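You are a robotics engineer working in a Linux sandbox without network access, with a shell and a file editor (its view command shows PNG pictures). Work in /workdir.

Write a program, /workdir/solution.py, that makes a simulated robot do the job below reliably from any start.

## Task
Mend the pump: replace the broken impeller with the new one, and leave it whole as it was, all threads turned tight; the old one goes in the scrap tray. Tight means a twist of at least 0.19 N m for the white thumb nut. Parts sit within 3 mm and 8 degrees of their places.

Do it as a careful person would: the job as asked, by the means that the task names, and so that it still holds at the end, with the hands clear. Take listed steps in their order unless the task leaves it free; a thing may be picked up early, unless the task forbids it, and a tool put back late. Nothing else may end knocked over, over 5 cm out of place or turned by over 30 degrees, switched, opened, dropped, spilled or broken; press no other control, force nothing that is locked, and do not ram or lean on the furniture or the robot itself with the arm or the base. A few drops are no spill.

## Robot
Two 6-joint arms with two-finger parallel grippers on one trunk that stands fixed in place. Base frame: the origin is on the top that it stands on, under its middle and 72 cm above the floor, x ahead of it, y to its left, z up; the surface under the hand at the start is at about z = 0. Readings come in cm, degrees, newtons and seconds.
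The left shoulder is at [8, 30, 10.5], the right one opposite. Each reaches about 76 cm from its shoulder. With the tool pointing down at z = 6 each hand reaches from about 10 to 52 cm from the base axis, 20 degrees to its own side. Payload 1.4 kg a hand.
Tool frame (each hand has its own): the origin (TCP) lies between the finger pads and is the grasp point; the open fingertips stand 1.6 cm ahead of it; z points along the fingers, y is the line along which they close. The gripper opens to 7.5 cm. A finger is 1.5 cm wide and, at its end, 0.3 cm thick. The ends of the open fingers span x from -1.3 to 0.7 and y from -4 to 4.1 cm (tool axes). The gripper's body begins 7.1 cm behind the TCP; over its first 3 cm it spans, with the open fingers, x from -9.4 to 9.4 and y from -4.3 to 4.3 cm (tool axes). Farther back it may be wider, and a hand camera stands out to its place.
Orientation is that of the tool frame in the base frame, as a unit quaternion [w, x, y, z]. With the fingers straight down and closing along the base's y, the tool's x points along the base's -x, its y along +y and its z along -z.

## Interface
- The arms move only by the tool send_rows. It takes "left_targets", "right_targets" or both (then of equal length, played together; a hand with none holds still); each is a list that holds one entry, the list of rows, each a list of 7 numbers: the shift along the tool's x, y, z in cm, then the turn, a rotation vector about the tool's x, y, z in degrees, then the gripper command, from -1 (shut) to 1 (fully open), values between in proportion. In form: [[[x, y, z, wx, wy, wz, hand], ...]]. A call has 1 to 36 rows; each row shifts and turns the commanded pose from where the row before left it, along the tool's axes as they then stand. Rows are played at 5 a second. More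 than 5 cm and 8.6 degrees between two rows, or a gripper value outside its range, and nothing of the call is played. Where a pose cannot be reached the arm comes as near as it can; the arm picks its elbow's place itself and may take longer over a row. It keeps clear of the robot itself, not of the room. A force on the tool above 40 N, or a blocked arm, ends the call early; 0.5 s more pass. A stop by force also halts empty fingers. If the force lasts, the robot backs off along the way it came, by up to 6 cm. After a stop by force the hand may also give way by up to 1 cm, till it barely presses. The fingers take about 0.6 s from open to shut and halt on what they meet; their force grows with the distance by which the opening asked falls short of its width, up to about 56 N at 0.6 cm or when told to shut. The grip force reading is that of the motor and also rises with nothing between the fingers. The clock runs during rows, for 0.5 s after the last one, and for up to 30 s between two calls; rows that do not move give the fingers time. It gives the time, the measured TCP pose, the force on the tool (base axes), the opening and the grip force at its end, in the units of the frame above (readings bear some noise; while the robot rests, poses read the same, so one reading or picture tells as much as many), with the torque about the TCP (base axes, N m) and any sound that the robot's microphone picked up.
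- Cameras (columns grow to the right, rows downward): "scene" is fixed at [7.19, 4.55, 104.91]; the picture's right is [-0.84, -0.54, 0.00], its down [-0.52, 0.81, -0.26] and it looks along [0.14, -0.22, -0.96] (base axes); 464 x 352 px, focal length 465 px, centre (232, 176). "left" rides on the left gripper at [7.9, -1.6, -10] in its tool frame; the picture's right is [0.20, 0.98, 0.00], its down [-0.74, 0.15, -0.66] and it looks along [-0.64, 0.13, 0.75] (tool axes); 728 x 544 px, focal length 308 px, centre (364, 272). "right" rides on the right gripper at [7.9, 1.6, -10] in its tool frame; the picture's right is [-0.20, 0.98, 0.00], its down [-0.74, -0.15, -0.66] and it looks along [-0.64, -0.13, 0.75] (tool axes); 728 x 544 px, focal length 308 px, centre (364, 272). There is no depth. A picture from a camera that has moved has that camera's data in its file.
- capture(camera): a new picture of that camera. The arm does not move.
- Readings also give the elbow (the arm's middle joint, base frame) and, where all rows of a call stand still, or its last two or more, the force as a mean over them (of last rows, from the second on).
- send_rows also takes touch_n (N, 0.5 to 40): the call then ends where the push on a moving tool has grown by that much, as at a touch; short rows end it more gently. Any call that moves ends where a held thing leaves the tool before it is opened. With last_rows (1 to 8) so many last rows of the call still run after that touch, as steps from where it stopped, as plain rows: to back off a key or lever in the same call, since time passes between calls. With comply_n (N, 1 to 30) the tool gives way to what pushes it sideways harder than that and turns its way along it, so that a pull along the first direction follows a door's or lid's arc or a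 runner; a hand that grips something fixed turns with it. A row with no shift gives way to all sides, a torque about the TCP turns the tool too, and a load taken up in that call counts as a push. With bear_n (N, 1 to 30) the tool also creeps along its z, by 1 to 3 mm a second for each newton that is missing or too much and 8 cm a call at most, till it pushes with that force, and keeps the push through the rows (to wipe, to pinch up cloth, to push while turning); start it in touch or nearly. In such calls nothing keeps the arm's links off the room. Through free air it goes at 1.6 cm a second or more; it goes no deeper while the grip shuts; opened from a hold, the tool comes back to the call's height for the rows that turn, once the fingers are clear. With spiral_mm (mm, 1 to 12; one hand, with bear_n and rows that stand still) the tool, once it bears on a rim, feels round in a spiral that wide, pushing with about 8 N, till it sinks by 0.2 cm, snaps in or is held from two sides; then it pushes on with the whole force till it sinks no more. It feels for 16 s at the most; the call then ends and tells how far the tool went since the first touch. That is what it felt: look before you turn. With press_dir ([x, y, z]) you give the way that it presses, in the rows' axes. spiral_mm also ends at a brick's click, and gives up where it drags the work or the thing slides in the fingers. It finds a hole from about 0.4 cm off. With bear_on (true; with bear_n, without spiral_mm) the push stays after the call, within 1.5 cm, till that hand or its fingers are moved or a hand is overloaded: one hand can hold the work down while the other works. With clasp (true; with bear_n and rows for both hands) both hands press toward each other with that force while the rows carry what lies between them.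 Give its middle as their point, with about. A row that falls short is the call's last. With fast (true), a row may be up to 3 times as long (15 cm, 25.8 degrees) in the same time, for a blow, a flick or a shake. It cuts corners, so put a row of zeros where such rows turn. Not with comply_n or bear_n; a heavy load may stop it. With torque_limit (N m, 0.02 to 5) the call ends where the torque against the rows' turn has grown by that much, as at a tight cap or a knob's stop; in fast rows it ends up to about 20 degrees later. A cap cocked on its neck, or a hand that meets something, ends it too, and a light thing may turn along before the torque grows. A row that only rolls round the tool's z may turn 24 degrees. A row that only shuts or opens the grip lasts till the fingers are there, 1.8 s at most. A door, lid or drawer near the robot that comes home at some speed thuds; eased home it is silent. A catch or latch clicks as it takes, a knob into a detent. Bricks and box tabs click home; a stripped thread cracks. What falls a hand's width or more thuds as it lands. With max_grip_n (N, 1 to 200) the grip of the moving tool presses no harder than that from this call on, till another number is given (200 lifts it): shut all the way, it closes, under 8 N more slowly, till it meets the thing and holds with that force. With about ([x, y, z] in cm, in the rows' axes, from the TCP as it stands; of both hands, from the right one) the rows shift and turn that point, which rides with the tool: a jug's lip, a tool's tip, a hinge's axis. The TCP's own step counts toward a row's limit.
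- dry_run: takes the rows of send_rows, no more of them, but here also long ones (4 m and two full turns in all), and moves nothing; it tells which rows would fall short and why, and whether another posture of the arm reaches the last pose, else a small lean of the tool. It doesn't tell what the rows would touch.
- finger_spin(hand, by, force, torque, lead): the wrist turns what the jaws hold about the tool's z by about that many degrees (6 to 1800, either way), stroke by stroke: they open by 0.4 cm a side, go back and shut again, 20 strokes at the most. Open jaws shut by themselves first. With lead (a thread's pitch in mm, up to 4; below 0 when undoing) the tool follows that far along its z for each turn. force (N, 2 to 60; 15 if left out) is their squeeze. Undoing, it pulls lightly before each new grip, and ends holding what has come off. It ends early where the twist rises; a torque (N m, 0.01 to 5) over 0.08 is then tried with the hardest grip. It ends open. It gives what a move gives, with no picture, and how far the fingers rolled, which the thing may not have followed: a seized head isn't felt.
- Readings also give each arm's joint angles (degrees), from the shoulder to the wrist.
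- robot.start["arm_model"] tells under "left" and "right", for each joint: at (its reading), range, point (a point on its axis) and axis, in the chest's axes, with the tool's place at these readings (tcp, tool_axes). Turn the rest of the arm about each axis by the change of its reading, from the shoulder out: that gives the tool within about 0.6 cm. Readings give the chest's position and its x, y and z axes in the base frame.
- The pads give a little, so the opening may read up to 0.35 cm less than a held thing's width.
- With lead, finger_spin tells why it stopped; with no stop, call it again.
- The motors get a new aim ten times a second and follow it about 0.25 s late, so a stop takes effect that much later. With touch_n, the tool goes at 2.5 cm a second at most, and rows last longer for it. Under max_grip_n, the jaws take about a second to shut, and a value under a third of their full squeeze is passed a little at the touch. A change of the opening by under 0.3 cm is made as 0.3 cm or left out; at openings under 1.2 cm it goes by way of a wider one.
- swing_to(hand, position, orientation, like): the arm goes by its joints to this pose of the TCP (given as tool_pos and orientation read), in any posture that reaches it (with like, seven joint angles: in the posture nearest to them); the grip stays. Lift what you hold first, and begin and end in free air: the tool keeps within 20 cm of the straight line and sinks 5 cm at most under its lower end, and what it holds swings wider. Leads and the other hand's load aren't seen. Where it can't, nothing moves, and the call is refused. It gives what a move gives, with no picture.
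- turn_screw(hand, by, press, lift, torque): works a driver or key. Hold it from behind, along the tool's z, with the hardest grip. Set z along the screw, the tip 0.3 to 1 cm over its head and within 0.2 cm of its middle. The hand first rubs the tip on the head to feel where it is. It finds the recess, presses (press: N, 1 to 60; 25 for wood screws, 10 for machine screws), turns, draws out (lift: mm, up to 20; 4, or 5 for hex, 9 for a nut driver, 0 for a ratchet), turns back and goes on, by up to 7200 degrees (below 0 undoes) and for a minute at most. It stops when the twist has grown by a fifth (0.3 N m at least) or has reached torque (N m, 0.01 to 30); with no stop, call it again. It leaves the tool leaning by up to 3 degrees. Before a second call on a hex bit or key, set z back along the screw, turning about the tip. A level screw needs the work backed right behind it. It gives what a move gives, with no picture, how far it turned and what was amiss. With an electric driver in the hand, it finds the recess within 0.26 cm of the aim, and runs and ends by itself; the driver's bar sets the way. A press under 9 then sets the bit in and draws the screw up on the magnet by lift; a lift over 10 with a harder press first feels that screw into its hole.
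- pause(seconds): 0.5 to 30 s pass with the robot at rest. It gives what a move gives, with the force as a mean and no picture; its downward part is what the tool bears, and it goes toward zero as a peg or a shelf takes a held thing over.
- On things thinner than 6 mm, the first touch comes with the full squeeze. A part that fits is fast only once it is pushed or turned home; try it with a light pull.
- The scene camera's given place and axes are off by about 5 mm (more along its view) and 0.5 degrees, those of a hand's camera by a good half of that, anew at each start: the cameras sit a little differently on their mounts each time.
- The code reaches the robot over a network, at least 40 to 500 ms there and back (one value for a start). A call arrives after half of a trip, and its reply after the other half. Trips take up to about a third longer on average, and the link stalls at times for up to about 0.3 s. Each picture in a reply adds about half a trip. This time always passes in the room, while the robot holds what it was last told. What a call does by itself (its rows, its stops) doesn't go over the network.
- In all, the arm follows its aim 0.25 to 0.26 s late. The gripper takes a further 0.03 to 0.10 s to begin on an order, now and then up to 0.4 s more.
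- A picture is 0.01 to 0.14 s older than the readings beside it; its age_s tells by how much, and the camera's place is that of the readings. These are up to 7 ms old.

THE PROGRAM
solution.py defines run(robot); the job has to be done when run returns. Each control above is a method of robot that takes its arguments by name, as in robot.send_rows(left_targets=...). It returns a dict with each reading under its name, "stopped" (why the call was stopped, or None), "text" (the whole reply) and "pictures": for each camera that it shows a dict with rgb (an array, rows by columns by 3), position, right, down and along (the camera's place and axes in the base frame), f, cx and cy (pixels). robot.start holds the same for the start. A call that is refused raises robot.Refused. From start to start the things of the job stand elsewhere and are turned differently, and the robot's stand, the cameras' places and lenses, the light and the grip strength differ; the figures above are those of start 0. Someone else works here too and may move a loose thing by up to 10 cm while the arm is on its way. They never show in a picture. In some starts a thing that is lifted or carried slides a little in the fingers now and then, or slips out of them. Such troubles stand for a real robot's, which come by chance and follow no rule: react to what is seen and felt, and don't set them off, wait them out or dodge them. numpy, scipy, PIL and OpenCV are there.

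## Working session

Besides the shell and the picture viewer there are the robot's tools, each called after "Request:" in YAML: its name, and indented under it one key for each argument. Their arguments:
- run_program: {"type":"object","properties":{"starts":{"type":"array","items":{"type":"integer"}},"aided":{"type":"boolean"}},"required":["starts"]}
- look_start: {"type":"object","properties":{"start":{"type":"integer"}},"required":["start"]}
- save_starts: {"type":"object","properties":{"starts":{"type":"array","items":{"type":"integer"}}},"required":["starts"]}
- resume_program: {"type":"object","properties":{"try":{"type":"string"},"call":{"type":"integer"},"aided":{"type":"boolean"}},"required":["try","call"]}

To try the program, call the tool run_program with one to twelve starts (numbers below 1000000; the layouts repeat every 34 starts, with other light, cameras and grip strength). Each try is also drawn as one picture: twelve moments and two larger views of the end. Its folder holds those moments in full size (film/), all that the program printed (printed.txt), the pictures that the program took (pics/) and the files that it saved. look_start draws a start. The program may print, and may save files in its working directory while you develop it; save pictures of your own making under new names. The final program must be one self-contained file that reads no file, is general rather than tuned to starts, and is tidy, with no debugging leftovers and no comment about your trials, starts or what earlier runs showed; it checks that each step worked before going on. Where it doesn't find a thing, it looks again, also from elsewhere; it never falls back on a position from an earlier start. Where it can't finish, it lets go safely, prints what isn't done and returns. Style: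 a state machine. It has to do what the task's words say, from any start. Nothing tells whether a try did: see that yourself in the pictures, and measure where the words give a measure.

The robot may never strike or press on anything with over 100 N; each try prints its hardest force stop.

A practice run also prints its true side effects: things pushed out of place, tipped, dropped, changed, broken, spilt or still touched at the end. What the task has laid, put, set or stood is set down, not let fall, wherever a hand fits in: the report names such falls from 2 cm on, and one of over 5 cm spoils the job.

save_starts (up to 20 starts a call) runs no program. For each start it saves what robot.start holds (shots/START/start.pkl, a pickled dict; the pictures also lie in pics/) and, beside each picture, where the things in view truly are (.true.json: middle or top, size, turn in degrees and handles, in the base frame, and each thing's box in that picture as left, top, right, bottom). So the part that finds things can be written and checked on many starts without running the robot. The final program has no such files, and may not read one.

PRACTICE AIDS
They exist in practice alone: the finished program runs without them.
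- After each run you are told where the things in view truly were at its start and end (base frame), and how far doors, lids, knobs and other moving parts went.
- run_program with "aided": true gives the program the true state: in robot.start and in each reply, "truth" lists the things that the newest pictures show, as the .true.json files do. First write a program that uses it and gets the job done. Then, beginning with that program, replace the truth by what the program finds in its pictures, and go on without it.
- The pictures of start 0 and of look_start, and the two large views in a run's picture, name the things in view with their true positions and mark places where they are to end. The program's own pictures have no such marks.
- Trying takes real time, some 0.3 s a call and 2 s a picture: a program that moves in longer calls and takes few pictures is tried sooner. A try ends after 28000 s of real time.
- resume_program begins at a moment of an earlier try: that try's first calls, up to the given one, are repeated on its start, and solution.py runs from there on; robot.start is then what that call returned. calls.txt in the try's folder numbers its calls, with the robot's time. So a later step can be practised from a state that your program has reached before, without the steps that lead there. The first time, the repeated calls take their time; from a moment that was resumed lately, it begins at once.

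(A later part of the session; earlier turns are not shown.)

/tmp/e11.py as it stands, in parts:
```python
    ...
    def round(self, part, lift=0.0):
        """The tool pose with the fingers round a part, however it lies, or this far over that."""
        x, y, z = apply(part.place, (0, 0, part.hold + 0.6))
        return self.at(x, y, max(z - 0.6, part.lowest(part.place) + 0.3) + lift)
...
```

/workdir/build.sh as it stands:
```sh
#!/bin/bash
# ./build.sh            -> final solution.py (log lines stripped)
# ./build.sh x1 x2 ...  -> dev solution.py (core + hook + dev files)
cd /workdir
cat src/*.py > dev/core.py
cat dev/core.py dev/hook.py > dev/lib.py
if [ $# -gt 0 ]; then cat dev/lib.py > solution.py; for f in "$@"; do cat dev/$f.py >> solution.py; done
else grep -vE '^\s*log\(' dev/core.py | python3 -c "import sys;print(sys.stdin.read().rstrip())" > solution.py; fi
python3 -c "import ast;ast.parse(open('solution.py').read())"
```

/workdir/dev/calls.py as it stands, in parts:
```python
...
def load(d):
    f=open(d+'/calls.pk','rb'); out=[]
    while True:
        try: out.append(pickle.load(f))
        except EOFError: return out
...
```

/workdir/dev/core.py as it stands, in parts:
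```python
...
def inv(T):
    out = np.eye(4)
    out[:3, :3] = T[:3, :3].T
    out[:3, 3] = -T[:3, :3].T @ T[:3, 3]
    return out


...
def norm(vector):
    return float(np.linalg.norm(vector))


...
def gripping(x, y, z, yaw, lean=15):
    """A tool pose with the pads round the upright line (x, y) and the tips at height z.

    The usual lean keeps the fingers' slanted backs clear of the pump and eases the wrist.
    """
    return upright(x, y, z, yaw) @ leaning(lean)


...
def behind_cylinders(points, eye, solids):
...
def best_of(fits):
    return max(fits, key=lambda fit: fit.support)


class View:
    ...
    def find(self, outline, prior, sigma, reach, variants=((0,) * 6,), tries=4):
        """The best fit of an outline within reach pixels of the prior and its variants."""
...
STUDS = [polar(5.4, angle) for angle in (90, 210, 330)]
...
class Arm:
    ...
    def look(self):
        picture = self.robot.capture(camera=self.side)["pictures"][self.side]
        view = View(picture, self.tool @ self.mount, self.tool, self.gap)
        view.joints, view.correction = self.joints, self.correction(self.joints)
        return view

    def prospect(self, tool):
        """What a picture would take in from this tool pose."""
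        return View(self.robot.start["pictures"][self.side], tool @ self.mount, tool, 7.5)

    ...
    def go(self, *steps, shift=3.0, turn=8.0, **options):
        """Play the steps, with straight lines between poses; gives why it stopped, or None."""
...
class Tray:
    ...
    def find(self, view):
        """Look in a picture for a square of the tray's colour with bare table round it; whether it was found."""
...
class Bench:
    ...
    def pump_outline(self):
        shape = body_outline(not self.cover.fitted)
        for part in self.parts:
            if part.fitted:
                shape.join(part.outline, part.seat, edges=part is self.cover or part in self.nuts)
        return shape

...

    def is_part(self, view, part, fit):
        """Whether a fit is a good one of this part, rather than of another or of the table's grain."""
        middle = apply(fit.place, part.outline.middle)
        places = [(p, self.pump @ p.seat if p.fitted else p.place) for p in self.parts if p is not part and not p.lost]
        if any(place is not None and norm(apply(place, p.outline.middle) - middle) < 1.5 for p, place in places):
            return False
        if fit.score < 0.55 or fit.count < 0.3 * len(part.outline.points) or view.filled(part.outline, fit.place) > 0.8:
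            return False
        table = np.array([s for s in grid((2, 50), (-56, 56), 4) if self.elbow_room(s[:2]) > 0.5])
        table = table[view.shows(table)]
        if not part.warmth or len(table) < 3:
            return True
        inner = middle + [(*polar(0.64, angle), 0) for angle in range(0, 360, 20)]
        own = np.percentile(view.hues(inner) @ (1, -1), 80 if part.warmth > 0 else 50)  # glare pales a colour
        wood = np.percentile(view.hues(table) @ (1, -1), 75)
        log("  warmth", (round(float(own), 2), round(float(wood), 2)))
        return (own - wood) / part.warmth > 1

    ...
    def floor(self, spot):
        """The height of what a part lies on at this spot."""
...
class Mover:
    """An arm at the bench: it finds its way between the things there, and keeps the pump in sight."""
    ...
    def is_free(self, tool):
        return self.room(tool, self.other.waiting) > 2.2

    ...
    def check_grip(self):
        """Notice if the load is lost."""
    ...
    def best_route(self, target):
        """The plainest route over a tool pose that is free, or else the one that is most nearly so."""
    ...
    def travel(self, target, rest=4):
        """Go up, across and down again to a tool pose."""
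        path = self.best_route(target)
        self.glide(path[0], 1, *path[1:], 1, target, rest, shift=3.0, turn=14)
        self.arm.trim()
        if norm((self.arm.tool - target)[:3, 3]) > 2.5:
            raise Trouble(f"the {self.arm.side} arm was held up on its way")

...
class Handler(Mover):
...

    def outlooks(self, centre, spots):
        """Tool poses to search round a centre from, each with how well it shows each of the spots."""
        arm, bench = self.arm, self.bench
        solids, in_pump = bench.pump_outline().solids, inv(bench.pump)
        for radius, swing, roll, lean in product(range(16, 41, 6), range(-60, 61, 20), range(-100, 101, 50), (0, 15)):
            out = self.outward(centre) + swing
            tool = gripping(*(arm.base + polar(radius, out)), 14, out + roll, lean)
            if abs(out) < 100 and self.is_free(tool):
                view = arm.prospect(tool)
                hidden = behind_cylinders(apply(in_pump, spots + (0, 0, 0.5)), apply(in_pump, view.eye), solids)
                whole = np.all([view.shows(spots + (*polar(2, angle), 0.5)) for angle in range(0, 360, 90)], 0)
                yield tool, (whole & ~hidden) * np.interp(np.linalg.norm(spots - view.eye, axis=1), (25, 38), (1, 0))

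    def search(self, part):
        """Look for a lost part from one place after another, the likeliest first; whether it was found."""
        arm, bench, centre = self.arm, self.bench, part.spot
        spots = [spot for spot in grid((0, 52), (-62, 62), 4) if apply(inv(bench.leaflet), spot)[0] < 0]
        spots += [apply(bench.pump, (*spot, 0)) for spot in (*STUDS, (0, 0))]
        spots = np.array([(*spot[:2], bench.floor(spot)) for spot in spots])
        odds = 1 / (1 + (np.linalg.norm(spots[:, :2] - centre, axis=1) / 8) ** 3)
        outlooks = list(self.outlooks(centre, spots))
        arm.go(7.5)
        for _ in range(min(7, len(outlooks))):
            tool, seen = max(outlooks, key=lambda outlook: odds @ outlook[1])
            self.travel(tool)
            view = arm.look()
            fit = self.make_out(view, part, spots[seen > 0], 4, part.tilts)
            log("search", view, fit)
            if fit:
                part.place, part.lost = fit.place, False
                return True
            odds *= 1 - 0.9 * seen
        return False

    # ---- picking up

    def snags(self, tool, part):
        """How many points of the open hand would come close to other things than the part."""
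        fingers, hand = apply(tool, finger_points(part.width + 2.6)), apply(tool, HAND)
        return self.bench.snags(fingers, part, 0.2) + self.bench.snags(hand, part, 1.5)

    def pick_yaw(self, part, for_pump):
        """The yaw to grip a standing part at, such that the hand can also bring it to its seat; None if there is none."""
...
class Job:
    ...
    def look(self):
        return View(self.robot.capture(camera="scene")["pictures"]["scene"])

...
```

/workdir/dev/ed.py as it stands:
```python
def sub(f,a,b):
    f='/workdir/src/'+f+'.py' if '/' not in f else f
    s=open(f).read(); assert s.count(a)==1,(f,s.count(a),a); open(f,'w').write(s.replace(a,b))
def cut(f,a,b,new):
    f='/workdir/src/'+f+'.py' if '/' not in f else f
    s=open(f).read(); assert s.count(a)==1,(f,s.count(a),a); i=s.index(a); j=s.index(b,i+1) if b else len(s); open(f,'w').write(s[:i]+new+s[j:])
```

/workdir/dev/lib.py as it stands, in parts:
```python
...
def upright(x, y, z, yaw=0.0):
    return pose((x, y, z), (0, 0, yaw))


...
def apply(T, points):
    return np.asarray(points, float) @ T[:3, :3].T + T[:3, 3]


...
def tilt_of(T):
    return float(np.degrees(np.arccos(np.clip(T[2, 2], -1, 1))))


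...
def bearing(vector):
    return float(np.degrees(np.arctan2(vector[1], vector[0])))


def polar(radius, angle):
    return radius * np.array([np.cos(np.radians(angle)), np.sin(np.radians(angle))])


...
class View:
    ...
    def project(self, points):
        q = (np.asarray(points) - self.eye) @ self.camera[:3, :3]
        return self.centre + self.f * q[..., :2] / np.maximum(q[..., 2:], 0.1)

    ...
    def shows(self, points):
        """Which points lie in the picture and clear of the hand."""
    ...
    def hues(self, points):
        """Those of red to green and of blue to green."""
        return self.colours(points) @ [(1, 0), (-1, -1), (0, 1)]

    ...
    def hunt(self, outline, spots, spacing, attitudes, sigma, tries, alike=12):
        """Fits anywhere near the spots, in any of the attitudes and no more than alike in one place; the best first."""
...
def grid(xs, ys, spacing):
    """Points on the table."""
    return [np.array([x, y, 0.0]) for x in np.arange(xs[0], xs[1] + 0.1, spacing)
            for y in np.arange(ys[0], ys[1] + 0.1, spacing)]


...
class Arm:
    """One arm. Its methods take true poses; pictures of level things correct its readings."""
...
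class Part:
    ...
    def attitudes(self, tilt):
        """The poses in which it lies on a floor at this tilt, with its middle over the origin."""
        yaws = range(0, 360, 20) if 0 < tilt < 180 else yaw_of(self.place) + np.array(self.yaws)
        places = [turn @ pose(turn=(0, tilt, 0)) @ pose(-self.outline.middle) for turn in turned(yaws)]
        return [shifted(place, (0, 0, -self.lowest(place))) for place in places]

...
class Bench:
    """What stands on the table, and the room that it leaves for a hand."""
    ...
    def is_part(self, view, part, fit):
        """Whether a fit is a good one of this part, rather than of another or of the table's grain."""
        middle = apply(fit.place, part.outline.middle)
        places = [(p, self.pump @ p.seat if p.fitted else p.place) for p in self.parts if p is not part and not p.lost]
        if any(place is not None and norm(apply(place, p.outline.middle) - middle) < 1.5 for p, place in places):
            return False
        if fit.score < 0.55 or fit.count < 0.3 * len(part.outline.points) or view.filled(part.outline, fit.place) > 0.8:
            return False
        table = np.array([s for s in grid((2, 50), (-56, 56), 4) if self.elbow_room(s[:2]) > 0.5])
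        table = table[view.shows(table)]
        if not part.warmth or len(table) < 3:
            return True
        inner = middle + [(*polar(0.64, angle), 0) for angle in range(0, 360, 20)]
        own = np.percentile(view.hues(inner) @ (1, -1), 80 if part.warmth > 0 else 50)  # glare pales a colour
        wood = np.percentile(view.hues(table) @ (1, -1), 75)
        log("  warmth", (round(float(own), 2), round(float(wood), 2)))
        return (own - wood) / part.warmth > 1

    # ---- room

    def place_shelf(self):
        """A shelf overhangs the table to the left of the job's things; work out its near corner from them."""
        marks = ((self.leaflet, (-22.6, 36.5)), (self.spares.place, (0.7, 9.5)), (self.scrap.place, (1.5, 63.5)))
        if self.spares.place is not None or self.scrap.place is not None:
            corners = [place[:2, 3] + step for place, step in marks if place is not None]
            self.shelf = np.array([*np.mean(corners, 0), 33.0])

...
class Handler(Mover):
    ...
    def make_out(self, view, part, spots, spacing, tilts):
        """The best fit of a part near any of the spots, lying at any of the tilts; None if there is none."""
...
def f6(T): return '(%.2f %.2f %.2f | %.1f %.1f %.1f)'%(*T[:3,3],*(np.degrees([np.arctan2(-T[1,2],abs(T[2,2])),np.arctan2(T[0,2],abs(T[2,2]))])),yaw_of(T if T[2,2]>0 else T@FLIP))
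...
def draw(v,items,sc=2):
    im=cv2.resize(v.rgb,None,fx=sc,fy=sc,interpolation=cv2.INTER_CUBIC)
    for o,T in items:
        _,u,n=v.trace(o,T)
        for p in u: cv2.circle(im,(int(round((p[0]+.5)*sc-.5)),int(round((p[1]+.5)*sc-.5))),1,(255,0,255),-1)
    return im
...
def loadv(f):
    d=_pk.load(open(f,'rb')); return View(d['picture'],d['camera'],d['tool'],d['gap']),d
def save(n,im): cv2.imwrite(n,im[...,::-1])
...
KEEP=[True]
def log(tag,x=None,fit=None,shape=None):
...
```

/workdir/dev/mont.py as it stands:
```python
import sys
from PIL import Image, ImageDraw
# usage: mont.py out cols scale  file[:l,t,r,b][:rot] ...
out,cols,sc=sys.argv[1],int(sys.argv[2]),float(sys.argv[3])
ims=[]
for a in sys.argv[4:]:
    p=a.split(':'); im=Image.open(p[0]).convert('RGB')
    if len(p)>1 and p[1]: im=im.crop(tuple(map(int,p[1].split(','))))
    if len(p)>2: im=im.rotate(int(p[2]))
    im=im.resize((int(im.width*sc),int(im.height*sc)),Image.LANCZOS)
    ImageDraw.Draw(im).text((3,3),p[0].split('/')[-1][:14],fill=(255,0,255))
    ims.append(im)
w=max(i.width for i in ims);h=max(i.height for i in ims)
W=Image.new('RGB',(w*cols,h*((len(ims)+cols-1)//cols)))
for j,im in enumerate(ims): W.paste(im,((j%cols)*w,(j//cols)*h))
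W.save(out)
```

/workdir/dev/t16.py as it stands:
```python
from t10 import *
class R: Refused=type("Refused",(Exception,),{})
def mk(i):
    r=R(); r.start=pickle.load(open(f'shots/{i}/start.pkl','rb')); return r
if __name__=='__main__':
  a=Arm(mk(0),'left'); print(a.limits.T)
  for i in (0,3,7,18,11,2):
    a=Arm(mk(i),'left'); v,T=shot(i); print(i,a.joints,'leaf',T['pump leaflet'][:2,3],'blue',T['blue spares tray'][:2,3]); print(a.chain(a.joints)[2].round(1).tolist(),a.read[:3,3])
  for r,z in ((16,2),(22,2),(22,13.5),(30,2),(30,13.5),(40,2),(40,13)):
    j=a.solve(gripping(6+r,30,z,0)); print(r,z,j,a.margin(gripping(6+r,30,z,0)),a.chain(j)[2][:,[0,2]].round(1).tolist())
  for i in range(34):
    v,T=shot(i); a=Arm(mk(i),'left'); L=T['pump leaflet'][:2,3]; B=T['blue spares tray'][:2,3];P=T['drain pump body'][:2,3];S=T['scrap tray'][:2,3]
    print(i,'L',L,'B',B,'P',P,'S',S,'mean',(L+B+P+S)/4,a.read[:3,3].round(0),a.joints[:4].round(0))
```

```bash
cd /workdir; cut -c1-230 runs/031_start415/log.txt | head -40; cut -c1-260 runs/030_start428/log.txt | tail -42; ls runs/030_start428 | grep pkl
```

```text
  #129 see pump 0.87 n=218 (30.06 -14.29 0.05 | -0.1 0.3 -124.9) | body[29.8,-14.4,5.2]y-125t0 cap[29.8,-14.4,10.3]y-125t0 bro[29.8,-14.4,8.0]y-125t0
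  #131 see pump 0.84 n=211 (30.10 -14.33 0.02 | -0.1 0.2 -125.2) | body[29.8,-14.4,5.2]y-125t0 cap[29.8,-14.4,10.3]y-125t0 bro[29.8,-14.4,8.0]y-125t0
  #134 t=410.5 shut (30.19 -14.28 9.92 | -0.1 -0.1 32.7) lag=[ 0.01  0.08 -0.21] F=[-1.6 -0.7  2.7] Tz=-0.01 gap=1.58   | body[29.8,-14.4,5.2]y-125t0 cap[29.8,-14.4,10.3]y-125t0 bro[29.8,-14.4,8.0]y-125t0
  #135 t=412.3 drawn (30.17 -14.18 10.10 | -0.3 -0.1 32.9) lag=[ 0.03 -0.1   0.49] F=[  0.   -0.3 -16.4] Tz=0.03 gap=1.58   | body[29.8,-14.4,5.2]y-125t0 cap[29.9,-14.4,10.3]y-125t1 bro[29.8,-14.4,8.0]y-125t0
  #136 t=413.6 drawn (30.00 -14.28 10.12 | -0.5 0.3 32.9) lag=[0.2  0.   0.63] F=[ -2.9  -1.7 -19.5] Tz=0.03 gap=1.58   | body[29.6,-14.5,5.2]y-125t0 cap[29.7,-14.5,10.3]y-125t1 bro[29.6,-14.5,8.0]y-125t0
  #137 t=414.8 drawn (29.89 -14.38 10.21 | -0.7 0.5 32.9) lag=[0.31 0.11 0.69] F=[ -2.2  -2.4 -20.2] Tz=0.04 gap=1.58   | body[29.5,-14.6,5.3]y-125t1 cap[29.5,-14.6,10.4]y-125t2 bro[29.5,-14.6,8.1]y-125t1
  #141 see aside 0.73 n=238 (28.92 -16.04 3.21 | -3.4 -1.4 -124.7) | body[29.4,-14.6,5.2]y-125t0 cap[29.4,-14.6,10.3]y-127t1 bro[29.4,-14.6,8.0]y-125t0
  #141   off by [-1.4  -1.26  3.18 -3.37 -1.34  0.53]
  #143 see near 0.69 n=216 (28.54 -15.99 2.94 | -3.6 -1.3 -124.6) | body[29.4,-14.6,5.2]y-125t0 cap[29.4,-14.6,10.3]y-129t1 bro[29.4,-14.6,8.0]y-125t0
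  #143   off by [-0.37  0.09 -0.27 -0.22  0.05  0.07]
  #145 holding (array([ 0.14,  0.29, -0.09,  0.39,  0.04,  0.19]), array([0.12, 0.09, 0.31]), array([-0.8, -0.3,  2.2]))
  #146 holding (array([-0.05, -0.45, -0.05,  0.39, -0.12,  0.21]), array([-0.12,  0.11, -0.42]), array([0. , 0.5, 1.3]))
  #147 holding (array([ 0.07, -0.59,  0.07, -0.88, -0.05, -0.12]), array([ 0.02,  0.09, -0.59]), array([-1.1,  0.2,  3.4]))
  #148 holding (array([-0.04, -0.64,  0.07, -2.18, -0.11, -0.29]), array([-0.08,  0.05, -0.63]), array([ 0.4, -1.2,  4.9]))
  #149 holding (array([ 0.07, -0.72,  0.12, -3.74,  0.08, -0.46]), array([ 0.03,  0.07, -0.73]), array([ 0.5, -2.1,  4.8]))
  #150 holding (array([-0.02, -0.82,  0.1 , -5.2 ,  0.06, -0.33]), array([-0.07,  0.07, -0.82]), array([-3. ,  4. ,  7.3]))
  #151 holding (array([ 0.02, -0.88,  0.08, -6.83,  0.27, -0.53]), array([-0.05,  0.12, -0.87]), array([-1.3,  0.3,  9.3]))
  #152 holding (array([ 0.03, -0.89,  0.12, -8.64,  0.18, -1.  ]), array([-0.02,  0.09, -0.89]), array([-3.9,  8.4, 11.7]))
  #153 holding (array([  0.06,  -0.97,   0.19, -10.29,   0.26,  -1.44]), array([ 0.02,  0.06, -0.98]), array([-5. , 11.6, 13. ]))
  #154 t=445.2 drawn (29.77 -14.48 10.58 | -0.6 0.1 33.0) lag=[ 0.04 -0.05  0.03] F=[ 1.3  0.7 -0.7] Tz=0.01 gap=1.55  {'heard': 'pop'} | body[29.4,-14.7,5.2]y-125t0 cap[29.5,-14.7,10.9]y-130t0 bro[29.4,-14.7,8.0]y-125t0
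  #159 see load 0.81 n=32 (30.30 -14.23 12.84 | 0.1 -0.7 -125.1) | body[29.4,-14.7,5.2]y-125t0 cap[29.9,-14.3,13.7]y-130t1 bro[29.4,-14.7,8.0]y-125t0
  #159   firm (0.69, 0.72, array([ 0.1 ,  0.07, -0.13, -0.01,  0.01, -0.  ]))
  #161 see load 0.81 n=31 (43.36 -29.55 2.74 | -0.0 -0.1 -157.5) | cap[43.4,-29.6,3.6]y-163t1
  #161   firm (0.66, 0.67, array([ 0.02,  0.02, -0.04, -0.01, -0.01, -0.  ]))
  #163 t=467.4 touch (43.49 -29.45 0.33 | -0.3 -0.3 0.5) lag=[0. 0. 0.] F=[-3.9  0.4  0.1] Tz=-0.03 gap=1.55 stopped in row 15 (right hand): the force on the tool changed by as mu  | cap[43.4,-29.6,0.8]y-163t1
  #165   warmth (2.08, 0.7)
  #165 see cap 0.78 n=55 (43.49 -29.56 -0.11 | -0.0 0.0 -157.4) | cap[43.4,-29.6,0.8]y-163t0
cap off 469.8 body[29.4,-14.7,5.2]y-125t0 new[23.8,13.0,1.9]y-92t0 cover[17.4,-4.2,2.1]y-90t0 cap[43.4,-29.6,0.8]y-163t0 nut[37.3,-26.7,0.8]y160t0 nut[37.4,-34.1,0.8]y104t0 nut[35.8,-1.2,0.8]y106t0 bro[29.4,-14.7,8.0]y-125t0 tray[
  #173 retrieve (np.float64(-47.43766702148609), -38, 0, -71.90851673145959, 42, 103, array([ 36., -31.]))
  #176   warmth (0.26, 0.79)
  #176   made out [(0.54, 0.07, 180, array([ 31.8, -23.9])), (0.44, 0.54, 38, array([ 31.7, -24.2])), (0.44, 0.6, 38, array([ 32., -24.])), (0.38, 0.51, 38, array([ 32. , -23.4])), (0.48, 1.2, 0, array([ 31.8, -23.8])), (0.33, 1.2, 90, array([ 31.8, -24. ]))]
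  #176   warmth (0.26, 0.79)
  #176 see thumb nut 3 0.74 n=78 (31.85 -23.88 1.29 | 0.0 0.0 -124.4) | nut[31.9,-23.8,0.8]y-92t180
  #178   warmth (0.05, 0.87)
  #178   made out [(0.58, 0.36, 180, array([ 31.5, -23.8]))]
  #178   warmth (0.05, 0.87)
  #178 see thumb nut 3 0.78 n=74 (31.50 -23.83 1.21 | 0.0 -0.0 87.2) | nut[31.9,-23.8,0.8]y-92t180
  #180 t=518.7 shut (31.11 -23.44 0.34 | 44.3 42.0 -47.6) lag=[ 0.17  0.03 -0.03] F=[2.4 0.1 0.2] Tz=-0.01 gap=2.33   | nut[31.9,-23.8,0.8]y-92t180
  #184 t=531.1 touch (35.87 -31.17 0.65 | -25.5 -8.5 -71.1) lag=[0. 0. 0.] F=[-3.5 -0.7  0.2] Tz=0.0 gap=2.33 stopped in row 16 (right hand): the force on the tool changed by as mu  | nut[35.9,-31.0,1.3]y-150t101
  #189   made out [(0.42, 0.29, 90, array([ 35.5, -30.2])), (0.4, 0.5, 38, array([ 38.6, -30.8])), (0.35, 1.06, 90, array([ 36.1, -31.9]))]
  #189   warmth (0.99, 0.86)
  #189 pic thumb nut 3
~~~~~~~~~~~~~~~~~~^^^^^^^^^^^^^^^^
  File "solution.py", line 1441, in pick_up
    elif self.approach(part, gripping(*part.spot, hover, yaw)):
         ~~~~~~~~~~~~~^^^^^^^^^^^^^^^^^^^^^^^^^^^^^^^^^^^^^^^^
  File "solution.py", line 1420, in approach
    return self.lies_as_thought(part)
           ~~~~~~~~~~~~~~~~~~~~^^^^^^
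  File "solution.py", line 1414, in lies_as_thought
    self.see_part(part, close)
    ~~~~~~~~~~~~~^^^^^^^^^^^^^
  File "solution.py", line 1351, in see_part
    raise Trouble(f"the {part.name} is not where it was")
<run_path>.Trouble: the thumb nut 3 is not where it was

v176_thumb_nut_3.pkl
v178_thumb_nut_3.pkl
v189_thumb_nut_3.pkl
```

```bash
cd /workdir && cat > dev/t65.py <<'E'
from lib import *
v,d=loadv('runs/030_start428/v189_thumb_nut_3.pkl'); B=Bench(); n=B.nuts[0]; n.place=upright(35.9,-31,0)
print(v.eye)
fits=v.hunt(n.outline,[np.array([35.9,-31,0])],6,n.attitudes(90),n.leeway,12,3)
for f in fits: print(round(f.score,2),round(f.support,2),f.count,apply(f.place,n.outline.middle),bearing(f.place[:2,2]))
c=v.project(np.array([35.9,-30.8,1.3])).astype(int)*6
ims=[draw(v,[(n.outline,f.place)] if f else [],6)[c[1]-270:c[1]+270,c[0]-240:c[0]+240] for f in (None,fits[0],fits[3])]
save('/tmp/m.png',np.hstack(ims))
E
python3 dev/t65.py
```

```text
[ 25.96 -29.1   12.31]
0.46 0.35 74 [ 35.7  -31.1    1.25] -74.4365057705993
0.45 0.31 73 [ 35.71 -31.01   1.25] -64.89528879056168
0.42 0.3 67 [ 35.71 -30.95   1.25] 116.4354781332495
0.09 0.05 68 [ 40.46 -29.7    1.25] 81.27348120612172
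```

View /tmp/m.png

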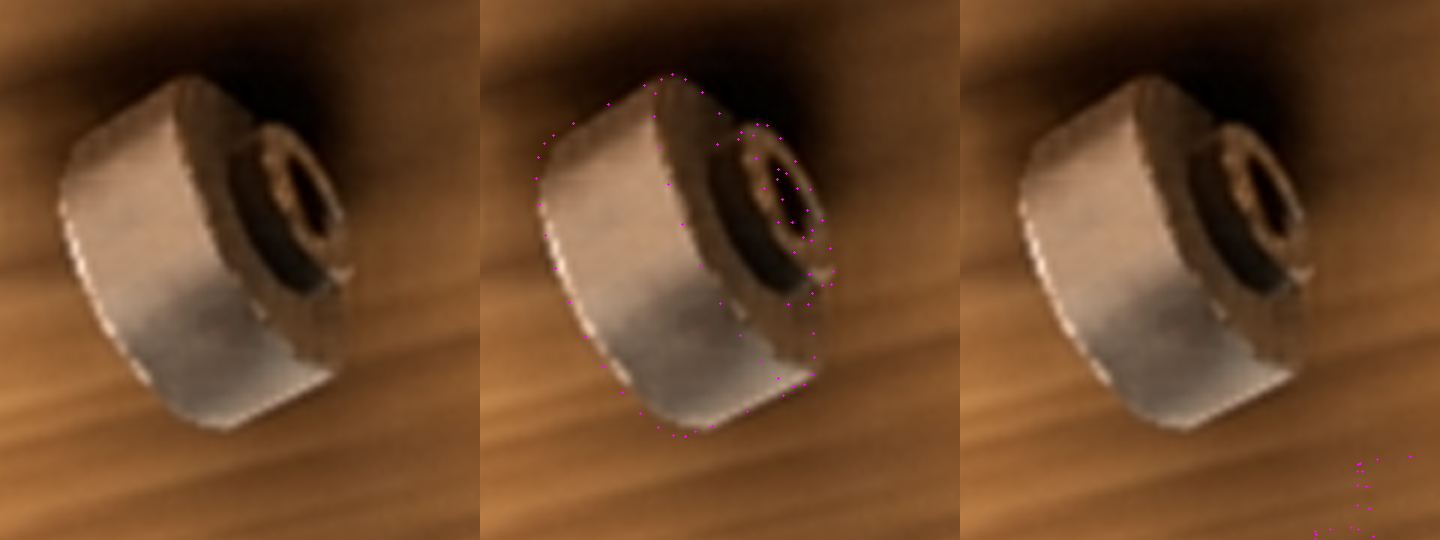

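```bash
cd /workdir && cat > /tmp/e3.py <<'E'
import sys; sys.path.insert(0,'dev')
from ed import *
cut('e_bench','        inner = middle + [(*polar(0.64','    # ---- room','''        face = [middle + view.camera[:3, :2] @ polar(share * part.radius, angle)
                for share in (0.4, 0.7) for angle in range(0, 360, 20)]
        warmer = view.hues(face) @ (1, -1) - np.percentile(view.hues(table) @ (1, -1), 75)
        log("  warmth", np.percentile(warmer, (20, 50, 80)).round(2))
        return np.mean(warmer / part.warmth > 1) > 0.2  # glare and shade hide the colour of the rest

''')
E
python3 /tmp/e3.py; ./build.sh xa; cat > dev/t66.py <<'E'
import sys,glob,re,io,contextlib,pickle
from lib import *
import lib
lib.KEEP[0]=False
class U(pickle.Unpickler):
    def find_class(s,m,n):
        if m=='sol' and n=='_spy': return lambda:None
        return globals()[n] if m=='sol' else super().find_class(m,n)
def job_at(d,n):
    fs=sorted(f for f in glob.glob(d+'/state_*') if int(f.split('_')[2])<n)
    job,_=U(open(fs[-1],'rb')).load(); B=Bench()
    for p,q in zip(job.bench.parts,B.parts):
        for k in ('tilts','warmth','outline','leeway'): setattr(p,k,getattr(q,k))
    return job
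if __name__=='__main__':
  for f,src,k,spot in [('runs/030_start428/v189_thumb_nut_3.pkl','runs/029_start428',2,(35.9,-31))]+[(f,'runs/029_start423',4,(33,-28)) for f in sorted(glob.glob('runs/029_start423/v2[45]*_search.pkl'))]:
    v,d=loadv(f); job=job_at(src,174 if k==2 else 243); p=job.bench.parts[k]
    o=io.StringIO()
    with contextlib.redirect_stdout(o): fit=job.main.make_out(v,p,[np.array([*spot,0])] if k==2 else [s for s in grid((10,50),(-50,10),4) if v.shows(s[None])[0]],6 if k==2 else 4,p.tilts)
    print(f[5:],fit and (round(fit.score,2),round(tilt_of(fit.place)),apply(fit.place,p.outline.middle)),re.findall(r'warmth (.*)',o.getvalue()))
E
python3 dev/t66.py
```

```text
030_start428/v189_thumb_nut_3.pkl (0.64, 90, array([ 35.89, -31.11,   1.02])) ['[-0.48 -0.38 -0.09]']
029_start423/v245_search.pkl (0.87, 0, array([ 33.29, -28.52,   0.64])) ['[-0.22 -0.16  0.5 ]']
029_start423/v247_search.pkl (0.94, 90, array([35.79, -8.54,  1.14])) ['[0.94 1.04 1.12]']
029_start423/v249_search.pkl None ['[-0.38 -0.36 -0.22]', '[-0.47 -0.46 -0.43]', '[-0.35 -0.33 -0.31]']
029_start423/v251_search.pkl (0.67, 0, array([ 33.47, -28.22,   0.67])) ['[-0.66 -0.62 -0.57]', '[-0.66 -0.62 -0.57]', '[0.2  0.93 1.56]']
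029_start423/v253_search.pkl None ['[0.22 0.26 0.48]', '[0.22 0.26 0.48]', '[-0.48 -0.37 -0.18]', '[-0.48 -0.37 -0.2 ]', '[-0.48 -0.37 -0.19]']
029_start423/v255_search.pkl (0.73, 90, array([ 29.68, -48.06,   0.83])) ['[0.76 0.95 1.06]']
```

```bash
cd /workdir && sed -n 60,96p src/c_shapes.py; python3 dev/mont.py /tmp/m.png 2 1.0 runs/029_start423/v247_search.png runs/029_start423/v255_search.png
```

```text
def cover_outline():
    shape = Outline(1.5).ring((0, 0, 4.18), 1.73, 30).ring((0, 0, 4.18), 1.37, 30)  # spout
    third = Outline().ring((0, 0, 0.58), 4.1, 20, (15, 105)).ring((5.4, 0, 0.58), 0.365, 8)  # rim and lug
    for y in (-0.91, 0.91):
        third.line((4.1, y, 0.58), (6.3, y, 0.58), 8)
    third.line((6.3, -0.91, 0.58), (6.3, 0.91, 0.58), 5).solid(4.6, 0, 0.9, 0, 0.5).solid(5.5, 0, 0.9, 0, 0.5)
    for place in turned(map(bearing, STUDS)):
        shape.join(third, place)
    return shape.solid(0, 0, 4.04, 0, 0.55).solid(0, 0, 1.68, 0, 4.12)


def body_outline(uncovered):
    shape = Outline(8.0).box(-8.4, 8.4, -6.67, 6.67, 0.75, 0.5)  # base plate
    third = Outline().solid(5.3, 0, 0.95, 6.6, 7.75)
    if uncovered:  # the housing's rim, its lugs and their studs
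        z = RIM
        shape.ring((0, 0, z), 3.5, 54)
        third.ring((0, 0, z), 4.06, 14, (19, 101)).pillar(5.4, 0, 0.3, 8.0, 8.9, 3)
        for way in (-1, 1):
            third.line((4, 1.15 * way, z), (5.78, 0.87 * way, z), 7)
            third.line((5.78, 0.87 * way, z), (6.27, 0.38 * way, z), 2)
        third.line((6.27, -0.38, z), (6.27, 0.38, z), 2)
    for place in turned(map(bearing, STUDS)):
        shape.join(third, place)
    return shape.solid(0, 0, 3.95, 5, 7.75).solid(4.5, 0, 3.2, 0, 5).solid(0, 0, 0.4, 7, 10.3)


def leaflet_outline():
    """The leaflet stands on its lower edge, along y, and leans away along x."""
    sheet = Outline().line((0, -21, 0), (0, 21, 0), 70).line((29.7, -21, 0), (29.7, 21, 0), 20)
    for y in (-21, 21):
        sheet.line((0, y, 0), (29.7, y, 0), 24)
    sheet.box(1.5, 11.8, -19.7, -6.9, 0, 0.6)  # a dark panel printed on it
    return Outline().join(sheet, pose((0, 0, 0.2), (0, -62, 0)))
```

View /tmp/m.png

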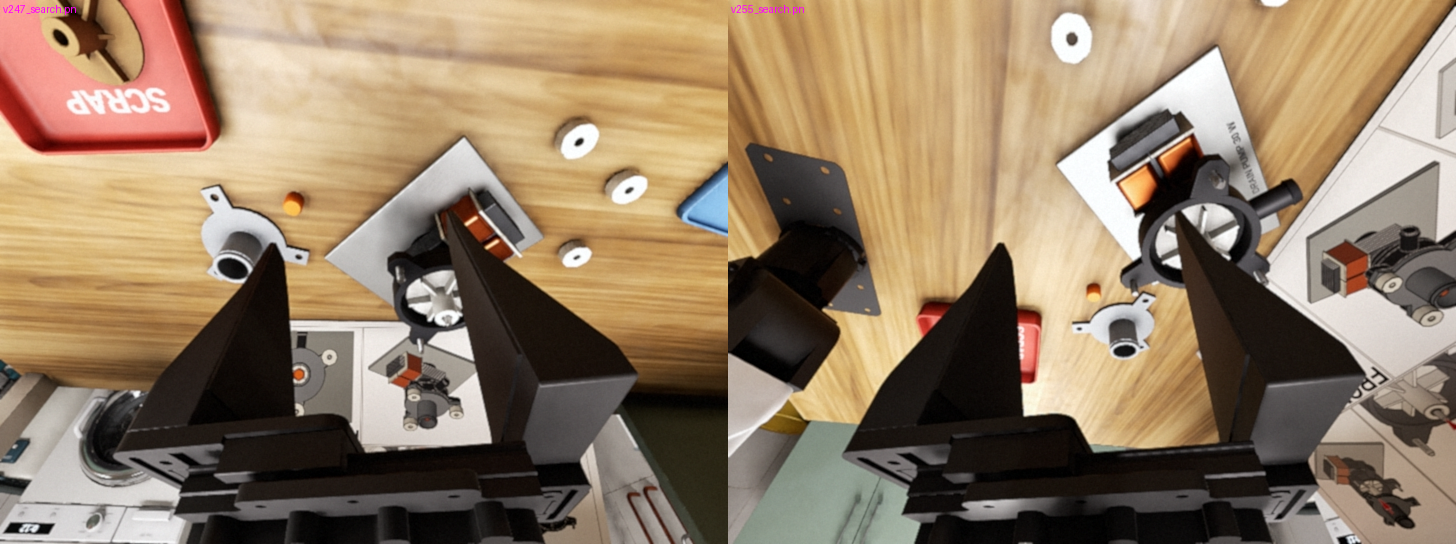

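```bash
cd /workdir && cat > /tmp/e4.py <<'E'
import sys; sys.path.insert(0,'dev')
from ed import *
cut('f2_handler','    def outlooks(self, centre, spots):','    # ---- picking up','''    def outlooks(self, centre, spots):
        """Tool poses to search round a centre from, each with how well it shows each of the spots."""
        arm = self.arm
        for radius, swing, roll, lean in product(range(16, 41, 6), range(-60, 61, 20), range(-100, 101, 50), (0, 15)):
            out = self.outward(centre) + swing
            tool = gripping(*(arm.base + polar(radius, out)), 14, out + roll, lean)
            if abs(out) < 100 and self.is_free(tool):
                view = arm.prospect(tool)
                hidden = self.bench.hides(view, spots + (0, 0, 0.5))
                whole = np.all([view.shows(spots + (*polar(2, angle), 0.5)) for angle in range(0, 360, 90)], 0)
                yield tool, (whole & ~hidden) * np.interp(np.linalg.norm(spots - view.eye, axis=1), (25, 38), (1, 0))

    def search(self, part):
        """Look for a lost part, in the likeliest places first, till two pictures agree; whether it was found."""
        arm, bench = self.arm, self.bench
        spots = [spot for spot in grid((0, 52), (-62, 62), 4) if apply(inv(bench.leaflet), spot)[0] < 0]
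        spots += [apply(bench.pump, (*spot, 0)) for spot in (*STUDS, (0, 0))]
        spots = np.array([(*spot[:2], bench.floor(spot)) for spot in spots])

        def around(centre, reach):
            return 1 / (1 + (np.linalg.norm(spots[:, :2] - centre[:2], axis=1) / reach) ** 3)

        odds, outlooks, finds = around(part.spot, 8), list(self.outlooks(part.spot, spots)), []
        arm.go(7.5)
        for _ in range(8):
            if not outlooks:
                break
            tool, seen = max(outlooks, key=lambda outlook: odds @ outlook[1])
            outlooks = [outlook for outlook in outlooks if norm(((outlook[0] - tool) @ arm.mount)[:3, 3]) > 4]
            self.travel(tool)
            view = arm.look()
            fit = self.make_out(view, part, spots[seen > 0], 4, part.tilts)
            log("search", view, fit)
            odds *= 1 - 0.9 * seen
            if fit:
                middle = apply(fit.place, part.outline.middle)
                alike = [find for find in finds if norm(apply(find.place, part.outline.middle) - middle) < 1.8]
                finds = [*(alike or finds), fit]
                if alike:
                    break
                odds += 3 * odds.sum() * around(middle, 2)
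        if finds:
            part.place, part.lost = best_of(finds).place, False
        return bool(finds)

''')
sub('e_bench','''    def is_part(self, view, part, fit):''','''    def hides(self, view, points):
        """Which of these points on the table the pump hides."""
        points, eye = (apply(inv(self.pump), p) for p in (points, view.eye))
        return behind_cylinders(points, eye, self.pump_outline().solids) & (points[:, 2] < 3)

    def is_part(self, view, part, fit):''')
sub('e_bench','''            return False
        table = np''','''            return False
        if part.small and self.hides(view, [middle])[0]:
            return False
        table = np''')
E
python3 /tmp/e4.py
cat > dev/inj.py <<'E'
# practice only: open the fingers on purpose while carrying, to exercise the recovery
_travel=Mover.travel; _INJ={}
def _plan(w):
    s=w.arm.robot.start; p=next(t for t in s['truth'] if 'body' in t['name'])['centre']
    key=min(PLANS,key=lambda k:norm(np.array(k)-p[:2])); _INJ['todo']=list(PLANS[key]); print('plan',key,_INJ['todo'])
def _inj_travel(self,target,rest=4):
    if 'todo' not in _INJ: _plan(self)
    p=self.load
    if p:
        inward=norm((target@p.held-self.bench.pump)[:2,3])<6.5
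        outward=norm((self.arm.tool@p.held-self.bench.pump)[:2,3])<6.5
        for item in _INJ['todo']:
            name,way,dist=item
            if name==p.name and (inward if way=='in' else outward and not inward):
                _INJ['todo'].remove(item); path=self.best_route(target)
                k=int(np.argmin([abs(norm((t@p.held-self.bench.pump)[:2,3])-dist) for t in path]))
                self.arm.go(path[0],1,*path[1:k+1],p.width+1.0,1,0.0,2,shift=3.0,turn=14)
                print('DROP',item,f6(self.grip)); self.check_grip()
    return _travel(self,target,rest)
Mover.travel=_inj_travel
E
python3 - <<'E'
import json,glob
for k in range(34):
    t=json.load(open(glob.glob(f'/workdir/shots/{k}/pics/*scene.true.json')[0])) if glob.glob(f'/workdir/shots/{k}/pics/*scene.true.json') else None
    if t is None: print(k,glob.glob(f'/workdir/shots/{k}/*')); break
    t=t if isinstance(t,list) else t.get('things',t)
    print(k,[x['centre'][:2] for x in t if 'body' in x['name']],end='; ')
E
```

```text
0 [[21.7, -16.0]]; 1 [[18.2, -6.4]]; 2 [[14.9, 2.3]]; 3 [[26.7, -6.6]]; 4 [[23.1, -13.9]]; 5 [[17.7, -4.7]]; 6 [[20.2, -4.4]]; 7 [[29.8, -14.3]]; 8 [[24.1, 19.6]]; 9 [[19.3, -3.6]]; 10 [[25.7, -7.7]]; 11 [[24.1, -13.2]]; 12 [[32.4, -14.6]]; 13 [[27.0, -11.5]]; 14 [[24.9, -6.7]]; 15 [[29.3, -15.1]]; 16 [[30.2, -11.6]]; 17 [[35.1, 18.8]]; 18 [[32.5, -6.5]]; 19 [[22.6, -17.3]]; 20 [[20.9, -7.8]]; 21 [[21.3, -11.5]]; 22 [[18.1, -3.3]]; 23 [[22.1, -9.5]]; 24 [[30.6, -9.2]]; 25 [[27.3, -12.8]]; 26 [[15.5, 14.2]]; 27 [[26.1, -7.8]]; 28 [[25.0, -5.0]]; 29 [[21.5, -5.2]]; 30 [[30.4, 18.2]]; 31 [[25.9, -4.2]]; 32 [[18.7, -9.8]]; 33 [[35.8, -16.1]]; 
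```

```bash
cd /workdir && cat >> dev/inj.py <<'E'
PLANS={(27.3,-12.8):[('thumb nut 1','out',5.4),('cover','out',14)],
(26.1,-7.8):[('thumb nut 2','out',8),('cap','out',0)],
(25.0,-5.0):[('thumb nut 3','out',11),('old impeller','out',14)],
(21.5,-5.2):[('cover','out',4)],
(25.9,-4.2):[('new impeller','in',3),('thumb nut 2','in',3)],
(29.8,-14.3):[('cap','in',2.5),('thumb nut 1','out',14)],
(20.9,-7.8):[('cover','in',9),('thumb nut 3','out',7)],
(24.1,19.6):[('old impeller','out',6),('thumb nut 1','out',9)],
(35.1,18.8):[('cap','out',6),('new impeller','in',9)],
(18.2,-6.4):[('thumb nut 1','out',12),('thumb nut 2','out',12),('cap','out',12)],
(27.0,-11.5):[('cover','out',0),('cap','in',9)],
(35.8,-16.1):[('old impeller','out',0),('thumb nut 3','in',8)]}
E
./build.sh inj xa && python3 dev/mock.py 7 8 | cut -c1-150 && python3 dev/t66.py && python3 - <<'E'
import sys; sys.path.insert(0,'/workdir/dev')
from t66 import *
import lib
job=job_at('runs/029_start423',243); w=job.main; p=job.bench.cap
import itertools
views=itertools.cycle([loadv(f)[0] for f in sorted(glob.glob('runs/029_start423/v2[45]*_search.pkl'))])
Arm.look=lambda s:next(views); Arm.go=lambda *a,**k:None; Mover.travel=lambda s,t,r=4:print('travel',f6(t))
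lib.log=lambda t,*a:print(t,a[1] and f6(a[1].place)) if t=='search' else None
print(w.search(p),f6(p.place))
import pickle; s=pickle.load(open('shots/7/start.pkl','rb')); print(list(s)[-6:])
E
grep -n "truth" dev/hook.py | head -3; cp -r src old/src_run032
```

```text
7 sim 1048s calls 440 cpu 14s apart 2.4 shelf 3.0 The pump is mended. |  []  [] []
8 sim 1069s calls 454 cpu 21s apart 3.2 shelf 2.7 The pump is mended. |  []  [] []
030_start428/v189_thumb_nut_3.pkl (0.64, 90, array([ 35.89, -31.11,   1.02])) ['[-0.48 -0.38 -0.09]']
029_start423/v245_search.pkl (0.87, 0, array([ 33.29, -28.52,   0.64])) ['[-0.22 -0.16  0.5 ]']
029_start423/v247_search.pkl (0.78, 0, array([ 33.31, -28.65,   0.72])) ['[-0.6  -0.58 -0.56]', '[0.31 0.36 1.02]']
029_start423/v249_search.pkl None ['[-0.38 -0.36 -0.22]', '[-0.47 -0.46 -0.43]', '[-0.35 -0.33 -0.31]']
029_start423/v251_search.pkl (0.67, 0, array([ 33.47, -28.22,   0.67])) ['[0.2  0.93 1.56]']
029_start423/v253_search.pkl None ['[0.22 0.26 0.48]', '[0.22 0.26 0.48]', '[-0.48 -0.37 -0.18]', '[-0.48 -0.37 -0.2 ]', '[-0.48 -0.37 -0.19]']
029_start423/v255_search.pkl (0.73, 90, array([ 29.68, -48.06,   0.83])) ['[0.76 0.95 1.06]']
4:_STD=('clock','left_','right_','chest','text','truth','pictures','stopped',"right joints","left joints")
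10:    def __init__(s,r): s._r=r; s.start=r.start; s.Refused=r.Refused; s.truth=r.start.get('truth')
16:            if o.get('truth'): s.truth=o['truth']
Traceback (most recent call last):
  File "<stdin>", line 9, in <module>
  File "/workdir/dev/lib.py", line 1385, in search
    odds, outlooks, finds = around(part.spot, 8), list(self.outlooks(part.spot, spots)), []
                                                  ~~~~^^^^^^^^^^^^^^^^^^^^^^^^^^^^^^^^^
  File "/workdir/dev/lib.py", line 1370, in outlooks
    view = arm.prospect(tool)
  File "/workdir/dev/lib.py", line 705, in prospect
    return View(self.robot.start["pictures"][self.side], tool @ self.mount, tool, 7.5)
                ^^^^^^^^^^^^^^^^
AttributeError: 'NoneType' object has no attribute 'start'
```

```bash
cd /workdir && cat build.sh && wc -l solution.py src/*.py && cat dev/inj.py && ls runs | tail -20
```

```text
#!/bin/bash
# ./build.sh            -> final solution.py (log lines stripped)
# ./build.sh x1 x2 ...  -> dev solution.py (core + hook + dev files)
cd /workdir
cat src/*.py > dev/core.py
cat dev/core.py dev/hook.py > dev/lib.py
if [ $# -gt 0 ]; then cat dev/lib.py > solution.py; for f in "$@"; do cat dev/$f.py >> solution.py; done
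else grep -vE '^\s*log\(' dev/core.py | python3 -c "import sys;print(sys.stdin.read().rstrip())" > solution.py; fi
python3 -c "import ast;ast.parse(open('solution.py').read())"
  2401 solution.py
   118 src/a_geometry.py
   337 src/b_vision.py
    96 src/c_shapes.py
   236 src/d_arm.py
   261 src/e_bench.py
   257 src/f1_mover.py
   288 src/f2_handler.py
   426 src/f3_fitter.py
   256 src/g_job.py
  4676 total
# practice only: open the fingers on purpose while carrying, to exercise the recovery
_travel=Mover.travel; _INJ={}
def _plan(w):
    s=w.arm.robot.start; p=next(t for t in s['truth'] if 'body' in t['name'])['centre']
    key=min(PLANS,key=lambda k:norm(np.array(k)-p[:2])); _INJ['todo']=list(PLANS[key]); print('plan',key,_INJ['todo'])
def _inj_travel(self,target,rest=4):
    if 'todo' not in _INJ: _plan(self)
    p=self.load
    if p:
        inward=norm((target@p.held-self.bench.pump)[:2,3])<6.5
        outward=norm((self.arm.tool@p.held-self.bench.pump)[:2,3])<6.5
        for item in _INJ['todo']:
            name,way,dist=item
            if name==p.name and (inward if way=='in' else outward and not inward):
                _INJ['todo'].remove(item); path=self.best_route(target)
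                k=int(np.argmin([abs(norm((t@p.held-self.bench.pump)[:2,3])-dist) for t in path]))
                self.arm.go(path[0],1,*path[1:k+1],p.width+1.0,1,0.0,2,shift=3.0,turn=14)
                print('DROP',item,f6(self.grip)); self.check_grip()
    return _travel(self,target,rest)
Mover.travel=_inj_travel
PLANS={(27.3,-12.8):[('thumb nut 1','out',5.4),('cover','out',14)],
(26.1,-7.8):[('thumb nut 2','out',8),('cap','out',0)],
(25.0,-5.0):[('thumb nut 3','out',11),('old impeller','out',14)],
(21.5,-5.2):[('cover','out',4)],
(25.9,-4.2):[('new impeller','in',3),('thumb nut 2','in',3)],
(29.8,-14.3):[('cap','in',2.5),('thumb nut 1','out',14)],
(20.9,-7.8):[('cover','in',9),('thumb nut 3','out',7)],
(24.1,19.6):[('old impeller','out',6),('thumb nut 1','out',9)],
(35.1,18.8):[('cap','out',6),('new impeller','in',9)],
(18.2,-6.4):[('thumb nut 1','out',12),('thumb nut 2','out',12),('cap','out',12)],
(27.0,-11.5):[('cover','out',0),('cap','in',9)],
(35.8,-16.1):[('old impeller','out',0),('thumb nut 3','in',8)]}
026_start404
026_start60
027_start0
027_start3
028_start0
028_start3
029_start414
029_start415
029_start419
029_start420
029_start422
029_start423
029_start426
029_start427
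029_start428
029_start430
029_start431
029_start432
030_start428
031_start415
```

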